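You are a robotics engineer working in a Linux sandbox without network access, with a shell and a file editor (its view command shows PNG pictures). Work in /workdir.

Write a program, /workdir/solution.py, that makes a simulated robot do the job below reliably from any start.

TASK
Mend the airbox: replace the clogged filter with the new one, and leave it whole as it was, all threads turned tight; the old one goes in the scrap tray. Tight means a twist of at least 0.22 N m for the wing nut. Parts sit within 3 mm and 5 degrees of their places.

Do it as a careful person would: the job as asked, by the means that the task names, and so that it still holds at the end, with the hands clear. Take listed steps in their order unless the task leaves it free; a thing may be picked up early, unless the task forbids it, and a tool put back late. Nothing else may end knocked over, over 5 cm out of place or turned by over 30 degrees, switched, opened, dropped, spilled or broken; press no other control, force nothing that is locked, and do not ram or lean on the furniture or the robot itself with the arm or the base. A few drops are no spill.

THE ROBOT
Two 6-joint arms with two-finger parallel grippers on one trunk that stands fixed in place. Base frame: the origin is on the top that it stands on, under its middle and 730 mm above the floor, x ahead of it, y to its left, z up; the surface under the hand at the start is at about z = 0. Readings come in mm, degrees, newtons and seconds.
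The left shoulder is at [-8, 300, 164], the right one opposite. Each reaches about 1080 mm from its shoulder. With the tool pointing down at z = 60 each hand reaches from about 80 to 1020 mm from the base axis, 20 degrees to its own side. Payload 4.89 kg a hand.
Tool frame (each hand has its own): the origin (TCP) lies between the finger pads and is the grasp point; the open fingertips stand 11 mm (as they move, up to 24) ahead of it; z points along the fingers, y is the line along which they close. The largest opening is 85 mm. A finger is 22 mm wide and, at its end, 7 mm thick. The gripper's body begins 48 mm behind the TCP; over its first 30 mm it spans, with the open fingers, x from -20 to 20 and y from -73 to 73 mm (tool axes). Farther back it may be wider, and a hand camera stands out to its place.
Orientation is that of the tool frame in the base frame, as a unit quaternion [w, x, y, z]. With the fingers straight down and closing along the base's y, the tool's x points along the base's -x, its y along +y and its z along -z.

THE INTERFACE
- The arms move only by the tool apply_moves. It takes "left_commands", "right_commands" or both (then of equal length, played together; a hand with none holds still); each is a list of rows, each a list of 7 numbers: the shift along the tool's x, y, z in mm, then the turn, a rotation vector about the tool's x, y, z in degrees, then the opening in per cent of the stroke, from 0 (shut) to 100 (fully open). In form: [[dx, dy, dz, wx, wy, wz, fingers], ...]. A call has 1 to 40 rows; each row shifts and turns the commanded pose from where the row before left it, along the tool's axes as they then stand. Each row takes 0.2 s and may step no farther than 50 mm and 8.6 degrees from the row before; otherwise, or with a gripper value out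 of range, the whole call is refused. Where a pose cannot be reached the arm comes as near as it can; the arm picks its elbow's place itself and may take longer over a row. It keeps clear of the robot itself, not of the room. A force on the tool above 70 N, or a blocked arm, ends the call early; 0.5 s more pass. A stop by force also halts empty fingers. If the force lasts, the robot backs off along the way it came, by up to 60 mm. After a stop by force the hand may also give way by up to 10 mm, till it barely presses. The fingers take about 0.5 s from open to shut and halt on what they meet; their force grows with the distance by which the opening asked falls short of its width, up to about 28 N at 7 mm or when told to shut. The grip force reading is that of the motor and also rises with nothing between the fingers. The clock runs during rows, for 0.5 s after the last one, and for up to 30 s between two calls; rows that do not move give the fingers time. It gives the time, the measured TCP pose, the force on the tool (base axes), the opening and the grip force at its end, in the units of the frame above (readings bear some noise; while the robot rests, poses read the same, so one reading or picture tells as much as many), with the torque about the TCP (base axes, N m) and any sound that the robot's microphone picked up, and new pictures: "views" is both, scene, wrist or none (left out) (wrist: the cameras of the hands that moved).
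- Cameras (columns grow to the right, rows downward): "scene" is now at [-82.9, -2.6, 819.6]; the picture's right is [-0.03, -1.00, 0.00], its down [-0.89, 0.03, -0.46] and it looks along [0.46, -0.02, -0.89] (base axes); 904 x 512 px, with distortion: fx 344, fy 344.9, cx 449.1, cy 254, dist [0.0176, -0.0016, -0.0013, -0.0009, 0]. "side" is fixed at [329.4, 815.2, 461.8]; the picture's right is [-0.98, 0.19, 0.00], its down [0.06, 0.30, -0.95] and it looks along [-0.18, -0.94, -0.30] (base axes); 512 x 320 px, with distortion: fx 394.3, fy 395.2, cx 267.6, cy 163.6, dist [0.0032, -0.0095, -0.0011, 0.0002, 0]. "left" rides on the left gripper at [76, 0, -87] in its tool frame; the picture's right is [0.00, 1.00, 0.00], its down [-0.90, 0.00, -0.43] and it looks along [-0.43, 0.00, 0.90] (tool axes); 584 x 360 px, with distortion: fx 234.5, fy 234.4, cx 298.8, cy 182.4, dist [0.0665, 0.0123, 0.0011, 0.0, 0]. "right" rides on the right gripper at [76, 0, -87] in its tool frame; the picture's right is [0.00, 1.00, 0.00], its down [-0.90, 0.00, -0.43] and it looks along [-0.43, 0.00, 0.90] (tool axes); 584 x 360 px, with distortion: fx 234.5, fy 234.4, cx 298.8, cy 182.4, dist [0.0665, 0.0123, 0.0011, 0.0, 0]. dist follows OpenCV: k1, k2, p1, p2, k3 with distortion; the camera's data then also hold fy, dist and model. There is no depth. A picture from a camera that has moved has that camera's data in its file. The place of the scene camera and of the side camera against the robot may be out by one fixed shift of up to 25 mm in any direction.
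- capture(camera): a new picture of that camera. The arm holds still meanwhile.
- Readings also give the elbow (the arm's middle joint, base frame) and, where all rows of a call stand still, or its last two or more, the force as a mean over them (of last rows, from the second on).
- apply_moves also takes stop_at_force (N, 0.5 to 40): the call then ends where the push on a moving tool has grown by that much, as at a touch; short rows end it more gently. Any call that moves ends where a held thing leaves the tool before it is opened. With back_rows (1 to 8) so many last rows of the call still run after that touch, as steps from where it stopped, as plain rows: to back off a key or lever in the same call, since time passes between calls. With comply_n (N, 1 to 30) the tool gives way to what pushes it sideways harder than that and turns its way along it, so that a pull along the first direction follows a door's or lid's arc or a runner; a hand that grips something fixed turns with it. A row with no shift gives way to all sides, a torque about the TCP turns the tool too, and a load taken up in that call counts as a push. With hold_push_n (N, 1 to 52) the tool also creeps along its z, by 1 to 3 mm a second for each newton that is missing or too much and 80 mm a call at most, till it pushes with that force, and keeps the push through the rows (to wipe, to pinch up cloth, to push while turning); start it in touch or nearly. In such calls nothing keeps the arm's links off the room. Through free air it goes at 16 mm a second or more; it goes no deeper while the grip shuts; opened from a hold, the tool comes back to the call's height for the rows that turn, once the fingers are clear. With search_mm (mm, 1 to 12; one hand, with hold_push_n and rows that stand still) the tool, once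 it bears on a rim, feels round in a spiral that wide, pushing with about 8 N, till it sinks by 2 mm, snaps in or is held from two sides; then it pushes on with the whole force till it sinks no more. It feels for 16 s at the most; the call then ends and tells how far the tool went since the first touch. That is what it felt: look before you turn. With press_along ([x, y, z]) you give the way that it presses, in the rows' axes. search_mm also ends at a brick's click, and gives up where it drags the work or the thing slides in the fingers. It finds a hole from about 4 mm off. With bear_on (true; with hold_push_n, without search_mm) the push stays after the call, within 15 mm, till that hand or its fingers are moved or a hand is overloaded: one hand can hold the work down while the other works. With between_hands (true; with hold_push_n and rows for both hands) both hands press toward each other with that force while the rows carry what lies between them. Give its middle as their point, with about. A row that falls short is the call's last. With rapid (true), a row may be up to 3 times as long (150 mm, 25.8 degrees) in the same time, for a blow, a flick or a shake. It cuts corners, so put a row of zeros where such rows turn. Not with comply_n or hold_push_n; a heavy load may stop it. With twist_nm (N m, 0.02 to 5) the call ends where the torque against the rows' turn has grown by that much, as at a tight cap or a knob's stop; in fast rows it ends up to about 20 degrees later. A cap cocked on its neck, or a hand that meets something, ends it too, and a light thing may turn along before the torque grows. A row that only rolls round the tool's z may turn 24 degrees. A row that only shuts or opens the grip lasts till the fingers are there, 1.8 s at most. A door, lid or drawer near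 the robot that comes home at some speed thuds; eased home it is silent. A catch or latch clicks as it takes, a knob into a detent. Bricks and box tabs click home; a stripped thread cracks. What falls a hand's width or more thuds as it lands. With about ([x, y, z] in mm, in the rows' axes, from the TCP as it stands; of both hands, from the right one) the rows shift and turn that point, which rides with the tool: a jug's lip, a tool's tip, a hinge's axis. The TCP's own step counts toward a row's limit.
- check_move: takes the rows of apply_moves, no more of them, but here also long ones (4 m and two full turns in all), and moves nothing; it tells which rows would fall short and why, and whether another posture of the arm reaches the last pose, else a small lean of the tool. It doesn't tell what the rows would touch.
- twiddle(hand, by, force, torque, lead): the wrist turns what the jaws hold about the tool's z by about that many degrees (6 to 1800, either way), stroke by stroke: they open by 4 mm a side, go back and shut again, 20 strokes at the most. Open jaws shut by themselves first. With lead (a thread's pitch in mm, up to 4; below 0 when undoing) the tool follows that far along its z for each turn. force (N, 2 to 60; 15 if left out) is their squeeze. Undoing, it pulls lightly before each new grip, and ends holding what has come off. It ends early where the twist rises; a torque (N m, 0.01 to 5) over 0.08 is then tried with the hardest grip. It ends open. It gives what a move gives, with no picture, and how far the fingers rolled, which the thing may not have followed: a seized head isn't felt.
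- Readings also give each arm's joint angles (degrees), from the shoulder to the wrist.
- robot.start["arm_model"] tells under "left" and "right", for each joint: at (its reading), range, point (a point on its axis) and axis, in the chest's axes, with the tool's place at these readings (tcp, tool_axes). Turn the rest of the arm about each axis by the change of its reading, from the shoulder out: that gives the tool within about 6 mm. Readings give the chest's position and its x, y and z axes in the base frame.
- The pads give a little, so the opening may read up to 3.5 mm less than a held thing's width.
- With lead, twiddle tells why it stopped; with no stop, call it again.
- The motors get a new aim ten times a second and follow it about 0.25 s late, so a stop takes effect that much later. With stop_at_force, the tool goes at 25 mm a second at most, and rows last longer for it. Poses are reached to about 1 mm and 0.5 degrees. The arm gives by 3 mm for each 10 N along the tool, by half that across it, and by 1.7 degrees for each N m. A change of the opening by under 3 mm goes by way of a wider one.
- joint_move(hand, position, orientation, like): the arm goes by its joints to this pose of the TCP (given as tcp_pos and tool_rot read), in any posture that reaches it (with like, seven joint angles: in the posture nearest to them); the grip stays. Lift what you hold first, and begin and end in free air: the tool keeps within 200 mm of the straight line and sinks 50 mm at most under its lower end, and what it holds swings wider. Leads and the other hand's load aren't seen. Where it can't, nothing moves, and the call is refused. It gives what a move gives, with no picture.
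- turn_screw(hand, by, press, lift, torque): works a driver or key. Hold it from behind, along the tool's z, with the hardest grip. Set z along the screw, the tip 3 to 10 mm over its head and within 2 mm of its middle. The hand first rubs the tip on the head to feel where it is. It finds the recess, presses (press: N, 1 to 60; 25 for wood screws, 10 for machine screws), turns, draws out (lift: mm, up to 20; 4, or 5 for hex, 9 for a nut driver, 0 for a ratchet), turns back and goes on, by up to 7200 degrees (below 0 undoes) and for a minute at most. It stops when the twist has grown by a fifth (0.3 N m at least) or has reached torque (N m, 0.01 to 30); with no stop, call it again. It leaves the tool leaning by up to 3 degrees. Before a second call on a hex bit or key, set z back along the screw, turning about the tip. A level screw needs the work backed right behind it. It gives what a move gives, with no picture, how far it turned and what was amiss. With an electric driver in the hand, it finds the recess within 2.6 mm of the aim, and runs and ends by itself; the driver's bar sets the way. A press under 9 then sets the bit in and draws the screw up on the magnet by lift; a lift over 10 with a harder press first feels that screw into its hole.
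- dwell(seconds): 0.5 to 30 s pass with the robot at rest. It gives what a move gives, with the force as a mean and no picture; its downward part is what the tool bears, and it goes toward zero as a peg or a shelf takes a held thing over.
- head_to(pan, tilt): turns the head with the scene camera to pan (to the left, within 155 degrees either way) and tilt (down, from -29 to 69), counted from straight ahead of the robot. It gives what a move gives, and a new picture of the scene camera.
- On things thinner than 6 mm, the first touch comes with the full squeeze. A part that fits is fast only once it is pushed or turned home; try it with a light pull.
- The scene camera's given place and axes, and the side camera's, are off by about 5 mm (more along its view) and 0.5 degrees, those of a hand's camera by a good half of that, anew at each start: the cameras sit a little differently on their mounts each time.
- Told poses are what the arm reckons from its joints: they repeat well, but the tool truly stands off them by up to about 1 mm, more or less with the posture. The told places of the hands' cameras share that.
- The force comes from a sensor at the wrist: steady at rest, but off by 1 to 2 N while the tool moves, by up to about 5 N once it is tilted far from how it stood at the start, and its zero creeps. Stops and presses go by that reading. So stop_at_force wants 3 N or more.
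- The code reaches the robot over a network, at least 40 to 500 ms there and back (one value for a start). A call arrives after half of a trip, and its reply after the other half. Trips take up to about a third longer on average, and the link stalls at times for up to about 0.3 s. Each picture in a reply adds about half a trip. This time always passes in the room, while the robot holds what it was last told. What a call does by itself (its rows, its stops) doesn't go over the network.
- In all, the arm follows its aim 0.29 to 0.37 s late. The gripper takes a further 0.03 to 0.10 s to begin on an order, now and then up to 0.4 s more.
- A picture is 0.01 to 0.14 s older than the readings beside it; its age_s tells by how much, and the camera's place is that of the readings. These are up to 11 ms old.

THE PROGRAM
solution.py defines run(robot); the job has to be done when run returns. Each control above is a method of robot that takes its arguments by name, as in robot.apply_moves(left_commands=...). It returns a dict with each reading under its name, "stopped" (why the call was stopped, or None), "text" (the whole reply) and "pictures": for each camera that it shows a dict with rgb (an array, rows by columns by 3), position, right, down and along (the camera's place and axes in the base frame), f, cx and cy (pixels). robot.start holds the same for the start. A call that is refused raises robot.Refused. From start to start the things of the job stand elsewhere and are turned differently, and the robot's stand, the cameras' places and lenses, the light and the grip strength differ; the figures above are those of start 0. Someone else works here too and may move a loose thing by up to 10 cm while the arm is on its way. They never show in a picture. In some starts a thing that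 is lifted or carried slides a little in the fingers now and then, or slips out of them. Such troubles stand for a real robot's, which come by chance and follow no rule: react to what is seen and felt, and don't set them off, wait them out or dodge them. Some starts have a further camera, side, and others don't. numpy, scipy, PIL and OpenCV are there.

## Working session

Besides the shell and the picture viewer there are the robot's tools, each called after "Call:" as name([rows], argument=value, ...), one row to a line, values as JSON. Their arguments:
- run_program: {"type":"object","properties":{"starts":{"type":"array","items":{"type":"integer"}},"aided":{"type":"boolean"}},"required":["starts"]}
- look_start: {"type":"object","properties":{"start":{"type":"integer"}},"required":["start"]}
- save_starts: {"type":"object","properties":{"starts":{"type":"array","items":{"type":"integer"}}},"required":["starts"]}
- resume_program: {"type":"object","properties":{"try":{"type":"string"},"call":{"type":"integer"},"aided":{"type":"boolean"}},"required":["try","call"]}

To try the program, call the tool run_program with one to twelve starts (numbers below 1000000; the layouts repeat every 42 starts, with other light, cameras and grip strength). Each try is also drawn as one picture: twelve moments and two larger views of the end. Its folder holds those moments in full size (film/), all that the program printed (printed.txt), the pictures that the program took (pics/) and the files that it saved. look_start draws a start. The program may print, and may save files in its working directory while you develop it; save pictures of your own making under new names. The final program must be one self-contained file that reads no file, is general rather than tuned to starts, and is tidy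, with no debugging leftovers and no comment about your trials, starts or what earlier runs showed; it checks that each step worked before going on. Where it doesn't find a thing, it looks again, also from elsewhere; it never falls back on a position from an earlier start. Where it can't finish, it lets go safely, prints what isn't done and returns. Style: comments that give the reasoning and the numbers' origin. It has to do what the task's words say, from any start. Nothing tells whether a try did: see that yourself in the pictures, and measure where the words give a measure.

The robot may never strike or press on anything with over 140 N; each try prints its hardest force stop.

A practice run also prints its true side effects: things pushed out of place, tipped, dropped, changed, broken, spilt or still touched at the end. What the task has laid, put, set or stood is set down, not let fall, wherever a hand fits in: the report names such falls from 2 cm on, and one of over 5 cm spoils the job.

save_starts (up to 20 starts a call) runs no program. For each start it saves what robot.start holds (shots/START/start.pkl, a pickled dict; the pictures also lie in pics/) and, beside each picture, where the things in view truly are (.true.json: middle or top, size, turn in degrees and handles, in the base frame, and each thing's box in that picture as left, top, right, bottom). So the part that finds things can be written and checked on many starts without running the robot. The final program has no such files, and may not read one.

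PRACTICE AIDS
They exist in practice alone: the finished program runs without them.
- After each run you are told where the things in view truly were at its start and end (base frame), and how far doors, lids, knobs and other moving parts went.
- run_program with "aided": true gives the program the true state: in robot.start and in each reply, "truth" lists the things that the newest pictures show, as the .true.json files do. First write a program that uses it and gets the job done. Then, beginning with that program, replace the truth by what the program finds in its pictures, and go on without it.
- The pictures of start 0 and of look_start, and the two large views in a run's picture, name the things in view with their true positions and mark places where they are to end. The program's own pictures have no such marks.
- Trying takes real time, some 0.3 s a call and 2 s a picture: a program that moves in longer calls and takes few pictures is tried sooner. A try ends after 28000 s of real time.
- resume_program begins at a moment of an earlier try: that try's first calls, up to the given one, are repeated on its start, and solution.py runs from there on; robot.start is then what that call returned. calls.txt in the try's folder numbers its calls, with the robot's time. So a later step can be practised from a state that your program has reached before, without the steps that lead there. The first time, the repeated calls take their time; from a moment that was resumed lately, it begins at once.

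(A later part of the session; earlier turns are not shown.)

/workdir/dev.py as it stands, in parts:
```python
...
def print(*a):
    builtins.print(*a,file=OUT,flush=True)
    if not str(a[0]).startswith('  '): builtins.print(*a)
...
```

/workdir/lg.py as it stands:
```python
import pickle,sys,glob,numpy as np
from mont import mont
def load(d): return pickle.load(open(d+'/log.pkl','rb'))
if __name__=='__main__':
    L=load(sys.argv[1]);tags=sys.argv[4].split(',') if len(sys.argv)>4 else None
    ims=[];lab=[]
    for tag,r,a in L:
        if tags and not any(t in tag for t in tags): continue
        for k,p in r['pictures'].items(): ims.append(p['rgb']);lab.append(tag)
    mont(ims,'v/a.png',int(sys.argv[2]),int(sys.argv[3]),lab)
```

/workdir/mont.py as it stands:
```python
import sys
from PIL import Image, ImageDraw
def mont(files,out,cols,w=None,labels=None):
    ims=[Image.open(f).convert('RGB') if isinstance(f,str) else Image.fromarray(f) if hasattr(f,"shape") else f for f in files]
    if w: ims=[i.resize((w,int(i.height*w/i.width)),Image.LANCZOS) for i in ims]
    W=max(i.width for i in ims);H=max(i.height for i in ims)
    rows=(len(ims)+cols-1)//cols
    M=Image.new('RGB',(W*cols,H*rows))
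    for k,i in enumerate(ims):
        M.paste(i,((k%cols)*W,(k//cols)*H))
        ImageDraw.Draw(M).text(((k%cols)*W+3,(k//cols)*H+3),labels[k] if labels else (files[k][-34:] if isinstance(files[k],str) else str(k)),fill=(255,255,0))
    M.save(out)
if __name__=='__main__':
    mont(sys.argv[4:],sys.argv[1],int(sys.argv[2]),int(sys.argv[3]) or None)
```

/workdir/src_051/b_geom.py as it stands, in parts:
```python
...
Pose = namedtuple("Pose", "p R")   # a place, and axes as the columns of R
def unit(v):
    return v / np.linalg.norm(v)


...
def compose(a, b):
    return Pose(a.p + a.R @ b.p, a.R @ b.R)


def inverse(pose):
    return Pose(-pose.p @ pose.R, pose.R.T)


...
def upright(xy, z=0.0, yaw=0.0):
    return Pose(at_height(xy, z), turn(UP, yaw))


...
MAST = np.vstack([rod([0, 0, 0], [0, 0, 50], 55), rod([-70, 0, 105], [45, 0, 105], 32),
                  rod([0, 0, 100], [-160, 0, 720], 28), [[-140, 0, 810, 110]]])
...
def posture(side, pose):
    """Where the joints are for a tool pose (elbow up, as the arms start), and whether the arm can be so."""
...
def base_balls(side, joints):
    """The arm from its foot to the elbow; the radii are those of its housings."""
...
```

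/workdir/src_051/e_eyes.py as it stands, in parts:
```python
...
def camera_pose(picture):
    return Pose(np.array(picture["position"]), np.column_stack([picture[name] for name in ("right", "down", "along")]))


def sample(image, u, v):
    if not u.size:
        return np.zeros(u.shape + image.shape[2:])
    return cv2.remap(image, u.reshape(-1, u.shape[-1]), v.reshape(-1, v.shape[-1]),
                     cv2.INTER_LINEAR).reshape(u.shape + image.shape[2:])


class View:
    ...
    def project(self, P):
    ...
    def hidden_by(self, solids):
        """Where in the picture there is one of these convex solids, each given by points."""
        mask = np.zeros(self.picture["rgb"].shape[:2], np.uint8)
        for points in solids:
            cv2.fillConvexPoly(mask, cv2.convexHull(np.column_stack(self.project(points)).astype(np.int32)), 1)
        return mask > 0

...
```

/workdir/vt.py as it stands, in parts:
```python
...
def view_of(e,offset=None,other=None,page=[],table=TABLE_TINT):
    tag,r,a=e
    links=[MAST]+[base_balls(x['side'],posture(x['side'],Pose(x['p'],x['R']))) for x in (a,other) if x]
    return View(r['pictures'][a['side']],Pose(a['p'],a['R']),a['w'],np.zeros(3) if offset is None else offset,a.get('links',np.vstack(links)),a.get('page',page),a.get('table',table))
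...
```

View /workdir/v/a.png

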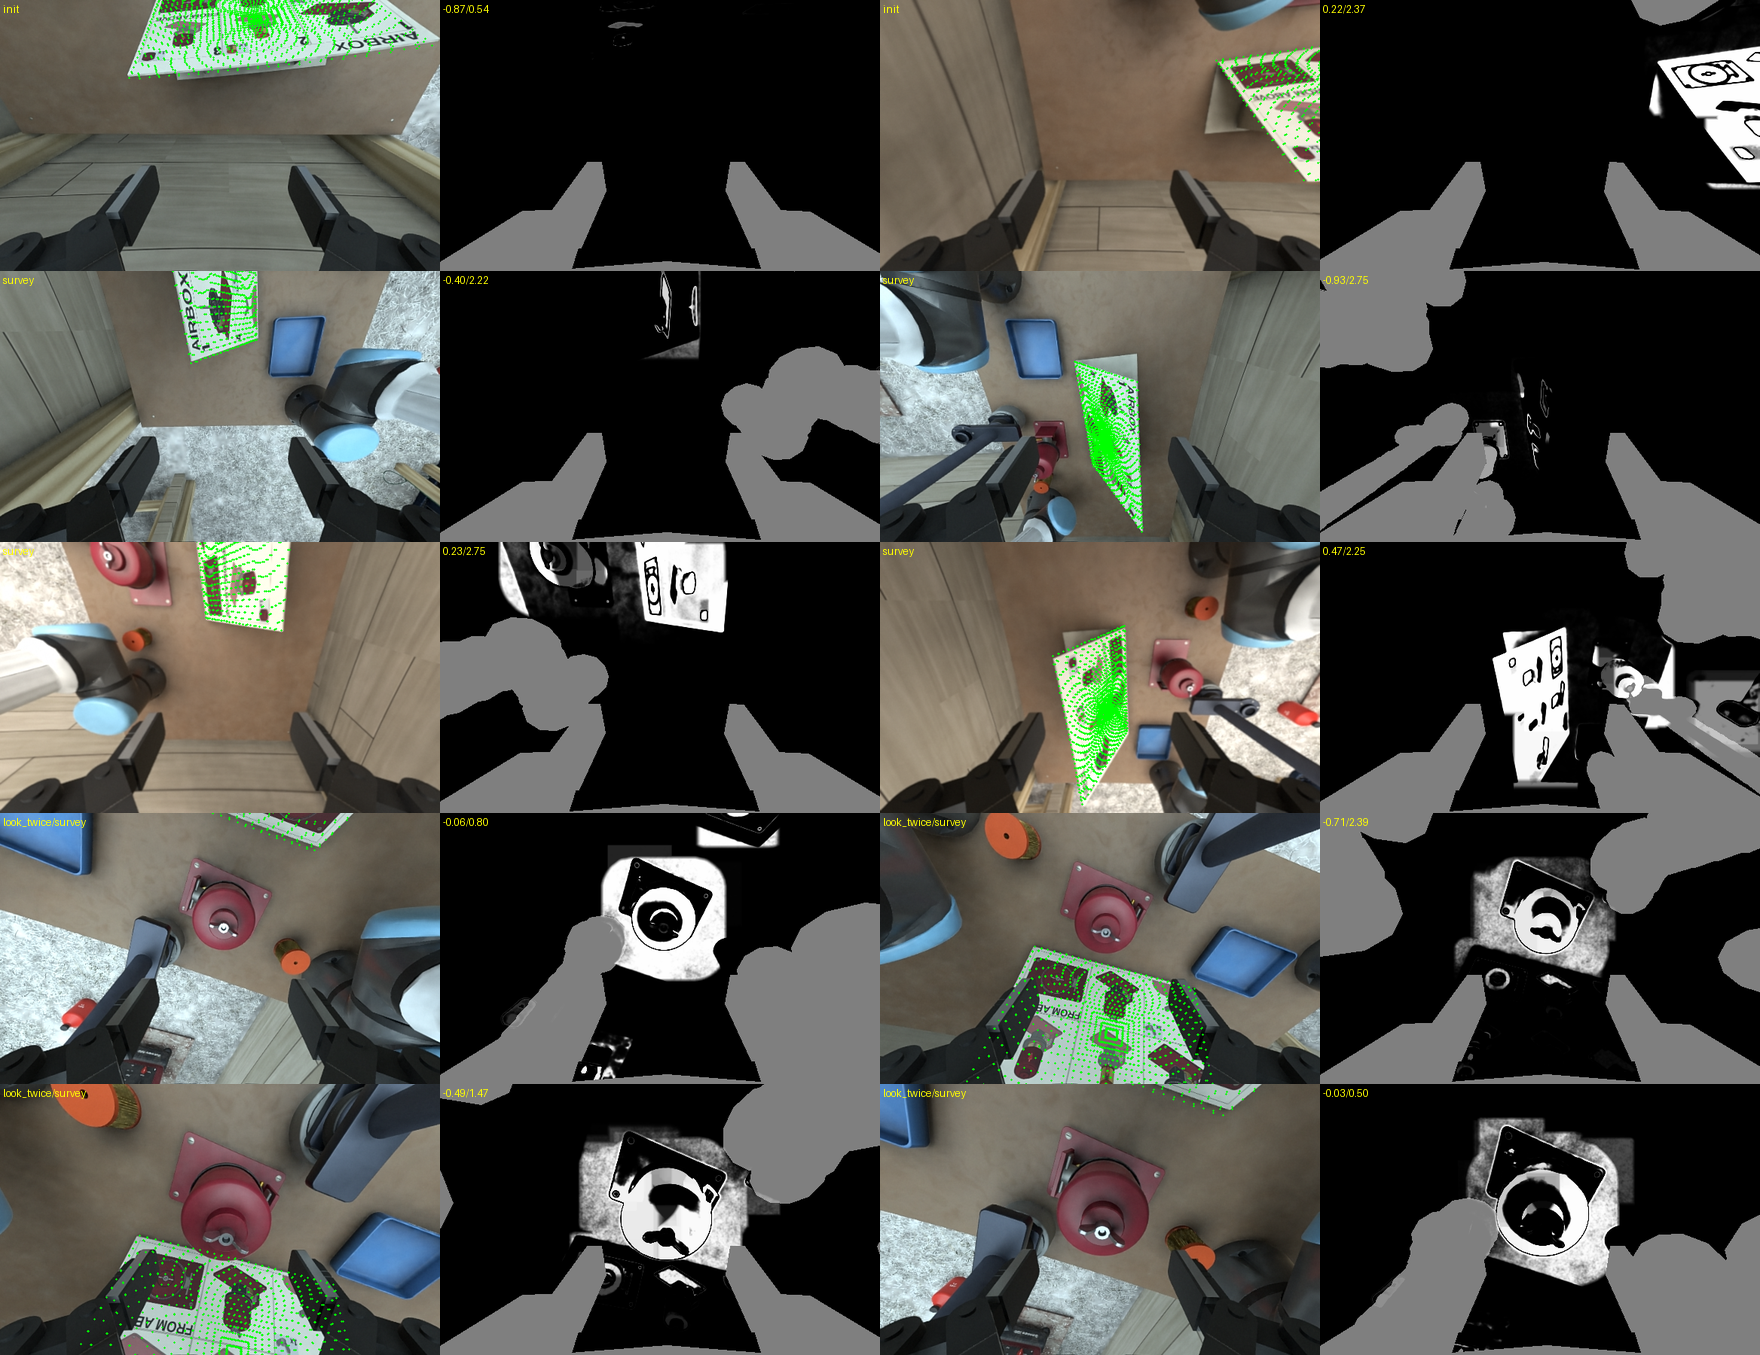

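```bash
cd /workdir; cat > t68.py <<'EOF'
# true table tint per camera: median over table points that no known thing hides
from vt import *
import json,os
TABLES={'A':((-70,-700),(630,500)),'B':((-330,-500),(370,700)),'C':((-130,-600),(563,600))}
MOUNT=Pose(np.array([76,0,-87.]),np.column_stack([[0,1,0],unit(np.array([-.9,0,-.43])),unit(np.array([-.43,0,.9]))]))
def clean_log(r):
    "entries like a dev log's, for the survey pictures of a clean run"
    fs=sorted(f for f in glob.glob(r+'/pics/*.json') if f.endswith(('left.json','right.json')))[:10];L=[];last={}
    for i,f in enumerate(fs):
        j=json.load(open(f));j['rgb']=cv2.imread(f[:-4]+'png')[...,::-1].copy();side=f.split('_')[-1][:-5]
        tool=compose(camera_pose(j),inverse(MOUNT));last[side]=tool
        links=np.vstack([MAST]+[base_balls(s,posture(s,t)) for s,t in last.items()])
        L.append(('init' if i<2 else 'survey' if i<6 else 'look_twice/survey',dict(pictures={side:j},truth=None),dict(side=side,p=tool.p,R=tool.R,w=85.,links=links)))
    return L
def layout(n):
    T={}
    for f in glob.glob(f'shots/{n%42}/pics/*.true.json'):
        d=json.load(open(f))
        for t in (d if isinstance(d,list) else d.get('things',d.get('truth'))): T.setdefault(t['name'],t)
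    lay='B' if n%42 in(3,23,28,39) else 'C' if n%42 in (17,37) else 'A'
    leaf=upright(T['leaflet']['centre'],0,T['leaflet']['yaw']) if 'leaflet' in T else None
    if n%42==17: leaf=upright((171,83),0,87)
    new=upright(T['new filter']['centre']) if 'new filter' in T else None
    return lay,leaf,new
def all_logs():
    seen={}
    for r in sorted(glob.glob('runs/0[345]*_start*')):
        n=int(r.split('start')[1])
        if r[5:8] in('050','051','052','053'): seen[n]=(r,clean_log)
        elif os.path.exists(r+'/log.pkl') and r[5:8]>='041' and r[5:8]!='043' or r[5:8] in('033','034'): seen.setdefault(n,(r,lambda r:load(r)))
    return seen
if __name__=='__main__':
    S={}
    for n,(r,f) in all_logs().items():
        L=f(r);L=[e for e in L[:12] if e[0] in('init','start','survey','look_twice/survey')]
        if len(L)<10: print('skip',r,len(L));continue
        L=[(e[0],dict(pictures=e[1]['pictures'],truth=None),{k:e[2][k] for k in('side','p','R','w','links') if k in e[2]}) for e in L[:10]]
        lay,leaf,new=layout(n);(x0,y0),(x1,y1)=TABLES[lay]
        P=np.array([[(x,y,0.) for x in range(x0+20,x1-20,10)] for y in range(y0+20,y1-20,10)]);true=[];est=[]
        for e in L:
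            v=view_of(e);u,w=v.project(P);hid=v.blocked|(v.open==0)
            if leaf: hid=hid|v.hidden_by([leaf.p+np.array([*product((-225,225),(-110,110),(0,280))])@leaf.R.T])
            ok=sample(np.float32(~hid),u,w)>.99
            true.append(np.median(sample(v.tint+v.table,u,w)[ok],axis=0) if ok.sum()>50 else np.full(3,np.nan));est.append(v.table)
        S[n]=dict(L=L,true=np.array(true),est=np.array(est))
    pickle.dump(S,open('survey.pkl','wb'))
    C=[]
    for n,s in S.items():
        sides=np.array([e[2]['side'] for e in s['L']])
        for side in('left','right'):
            t=s['true'][sides==side];m=np.nanmedian(t,axis=0);C.append([*m,*np.nanmax(np.abs(t-m),axis=0)])
            err=np.nanmax(np.abs(s['est'][sides==side]-t)[:,:2])
            if err>.035: print(n,side,m,'worst estimate error',round(float(err),2))
    C=np.array(C);print(len(S),'mean',C.mean(0),'sd',C.std(0),'min',C.min(0),'max',C.max(0),'corr',np.corrcoef(C[:,0],C[:,1])[0,1])
EOF
OMP_NUM_THREADS=1 timeout 570 python3 t68.py; ls -la survey.pkl
```

```text
20 right [ 0.11 -0.1   4.69] worst estimate error 0.15
37 right [ 0.2  -0.16  4.78] worst estimate error 0.11
8 right [ 0.2  -0.17  4.7 ] worst estimate error 0.06
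47 right [ 0.11 -0.1   4.58] worst estimate error 0.18
79 right [ 0.19 -0.14  4.72] worst estimate error 0.1
0 right [ 0.17 -0.14  4.6 ] worst estimate error 0.04
41 left [ 0.11 -0.14  4.78] worst estimate error 0.04
109 left [ 0.14 -0.13  4.5 ] worst estimate error 0.05
109 right [ 0.16 -0.13  4.54] worst estimate error 0.04
121 right [ 0.18 -0.15  4.8 ] worst estimate error 0.11
2002 right [ 0.1  -0.11  4.57] worst estimate error 0.21
2005 left [ 0.11 -0.1   4.59] worst estimate error 0.04
2011 right [ 0.18 -0.12  4.82] worst estimate error 0.11
2012 left [ 0.16 -0.06  4.52] worst estimate error 0.1
2012 right [ 0.23 -0.11  4.75] worst estimate error 0.06
2021 right [ 0.09 -0.11  4.59] worst estimate error 0.21
2022 right [ 0.19 -0.16  4.61] worst estimate error 0.04
2026 right [ 0.35 -0.25  4.57] worst estimate error 0.11
2029 left [ 0.11 -0.09  4.44] worst estimate error 0.04
2030 right [ 0.22 -0.25  4.83] worst estimate error 0.06
2032 left [ 0.08 -0.12  4.86] worst estimate error 0.2
2032 right [ 0.16 -0.15  4.89] worst estimate error 0.05
2035 left [ 0.11 -0.06  4.73] worst estimate error 0.04
2037 left [ 0.06 -0.11  4.62] worst estimate error 0.26
2041 left [ 0.12 -0.12  4.65] worst estimate error 0.04
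2053 right [ 0.22 -0.17  4.55] worst estimate error 0.11
2054 right [ 0.1  -0.1   4.55] worst estimate error 0.16
95 mean [ 0.18 -0.15  4.65  0.02  0.02  0.15] sd [0.04 0.04 0.11 0.01 0.01 0.07] min [ 0.06 -0.25  4.31  0.    0.    0.02] max [ 0.35 -0.06  4.91  0.04  0.08  0.36] corr -0.6840568844848812
-rw-r--r-- 1 agent agent 602951339 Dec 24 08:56 survey.pkl
```

```bash
cd /workdir && cat > t69.py <<'EOF'
from vt import *
S=pickle.load(open('survey.pkl','rb'))
P=np.array([[(x,y,0.) for x in range(0,341,8)] for y in range(-420,421,8)]);R=[]
for n,s in S.items():
    for side in('left','right'):
        T=[]
        for e in s['L'][:6]:
            if e[2]['side']!=side: continue
            v=view_of(e);u,w=v.project(P);ok=sample(v.open*~v.blocked,u,w)>.99;T.append(sample(v.tint+v.table,u,w)[ok])
        T=np.vstack(T);H,_,_=np.histogram2d(T[:,0],T[:,1],100,[(-.5,.5)]*2);H=cv2.GaussianBlur(H,(0,0),1.5)
        i=np.unravel_index(H.argmax(),H.shape);m=np.array(i)*.01-.495;top=H.max()
        yy,xx=np.indices(H.shape);H[np.hypot(yy-i[0],xx-i[1])<7]=0;k=np.unravel_index(H.argmax(),H.shape)
        sides=np.array([e[2]['side'] for e in s['L']]);t=np.nanmedian(s['true'][sides==side],axis=0)[:2]
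        R.append((H.max()/top,n,side,len(T),m-t,np.array(k)*.01-.495-m))
R.sort(key=lambda r:-r[0])
for r in R[:10]: print(round(r[0],2),*r[1:])
E=np.array([r[4] for r in R]);print(E.mean(0),E.std(0),np.abs(E).max(0),min(r[3] for r in R))
EOF
OMP_NUM_THREADS=1 timeout 570 python3 t69.py
```

```text
0.97 2032 left 5949 [ 0.   -0.01] [-0.05  0.05]
0.97 17 left 6347 [ 0. -0.] [-0.15  0.09]
0.95 2020 left 6030 [-0.05  0.04] [ 0.05 -0.05]
0.92 2030 left 6087 [-0.03  0.03] [ 0.05 -0.05]
0.92 2019 right 5463 [ 0.01 -0.03] [-0.05  0.05]
0.85 59 left 6091 [-0.16  0.1 ] [ 0.16 -0.11]
0.85 2017 left 6015 [-0.04  0.03] [ 0.05 -0.05]
0.83 79 left 7410 [-0.15  0.08] [ 0.15 -0.1 ]
0.81 2033 left 5487 [-0.15  0.1 ] [ 0.15 -0.1 ]
0.81 2011 left 6033 [-0.15  0.09] [ 0.16 -0.1 ]
[-0.02  0.01] [0.03 0.02] [0.17 0.1 ] 5448
```

```bash
cd /workdir && cat > t70.py <<'EOF'
from vt import *
S=pickle.load(open('survey.pkl','rb'))
P=np.array([[(x,y,0.) for x in range(0,341,8)] for y in range(-420,421,8)]);D=[]
for n,s in S.items():
    for side in('left','right'):
        T=[]
        for e in s['L'][:6]:
            if e[2]['side']!=side: continue
            v=view_of(e);u,w=v.project(P);ok=sample(v.open*~v.blocked,u,w)>.99;T.append(sample(v.tint+v.table,u,w)[ok])
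        sides=np.array([e[2]['side'] for e in s['L']]);D.append((n,side,np.vstack(T),np.nanmedian(s['true'][sides==side],axis=0)[:2]))
for q in (50,55,60,65,70,75,80):
    E=np.array([[np.percentile(T[:,0],q)-t[0],np.percentile(T[:,1],100-q)-t[1]] for n,side,T,t in D])
    print(q,np.round(100*E.mean(0),1),np.round(100*E.std(0),1),np.round(100*E.min(0),1),np.round(100*E.max(0),1))
EOF
OMP_NUM_THREADS=1 timeout 570 python3 t70.py
```

```text
50 [-1.6  2.1] [1.1 2. ] [-4.1 -1.1] [ 0.9 10.1]
55 [-1.2  1.6] [1.1 1.7] [-3.5 -1.6] [1.2 9.8]
60 [-0.8  1.1] [1.  1.3] [-3. -2.] [1.6 4.8]
65 [-0.4  0.6] [1.  1.2] [-2.5 -2.3] [1.9 3.9]
70 [0.  0.2] [0.9 1.3] [-1.9 -2.7] [2.3 3.5]
75 [ 0.6 -0.2] [0.8 1.3] [-1.5 -3.1] [2.7 3.1]
80 [ 1.4 -0.8] [0.9 1.3] [-0.8 -3.7] [6.4 2.6]
```

```bash
cd /workdir && ls && wc -l src/*
```

```text
aided.py
build.py
build0.py
cams.py
crop.py
dev.py
dev_drop.py
dev_slip.py
devlib.py
e1.py
e2.py
e3.py
e4.py
e5.py
e6.py
e7.py
e8.py
e9.py
ed.py
final_050.py
final_051.py
lf.py
lg.py
lint.py
mont.py
o0.txt
o1.txt
oj.py
ortho.py
out.txt
pics
plan.py
refoff.pkl
runs
s1.py
sh.py
shots
solution.py
src
src_034
src_035
src_038
src_047
src_049
src_051
start0
survey.pkl
t1.py
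t10.py
t11.py
t12.py
t13.py
t14.py
t15.py
t16.py
t17.py
t18.py
t19.py
t2.py
t20.py
t21.py
t22.py
t23.py
t24.py
t25.py
t26.py
t27.py
t28.py
t3.py
t30.py
t31.py
t32.py
t33.py
t4.py
t40.py
t41.py
t42.py
t43.py
t44.py
t45.py
t46.py
t47.py
t48.py
t49.py
t5.py
t50.py
t51.py
t52.py
t53.py
t54.py
t55.py
t56.py
t57.py
t58.py
t59.py
t6.py
t60.py
t61.py
t62.py
t63.py
t64.py
t65.py
t66.py
t67.py
t68.py
t69.py
t7.py
t70.py
t8.py
t9.py
tbl.py
tray.py
truth_eyes.py
v
vt.py
x1.py
x2.py
x3.py
x4.py
x5.py
x6.py
   37 src/a_head.py
  212 src/b_geom.py
  216 src/c_arm.py
  111 src/d0_shapes.py
   68 src/d_parts.py
  378 src/e_eyes.py
  658 src/f_job.py
 1680 total
```

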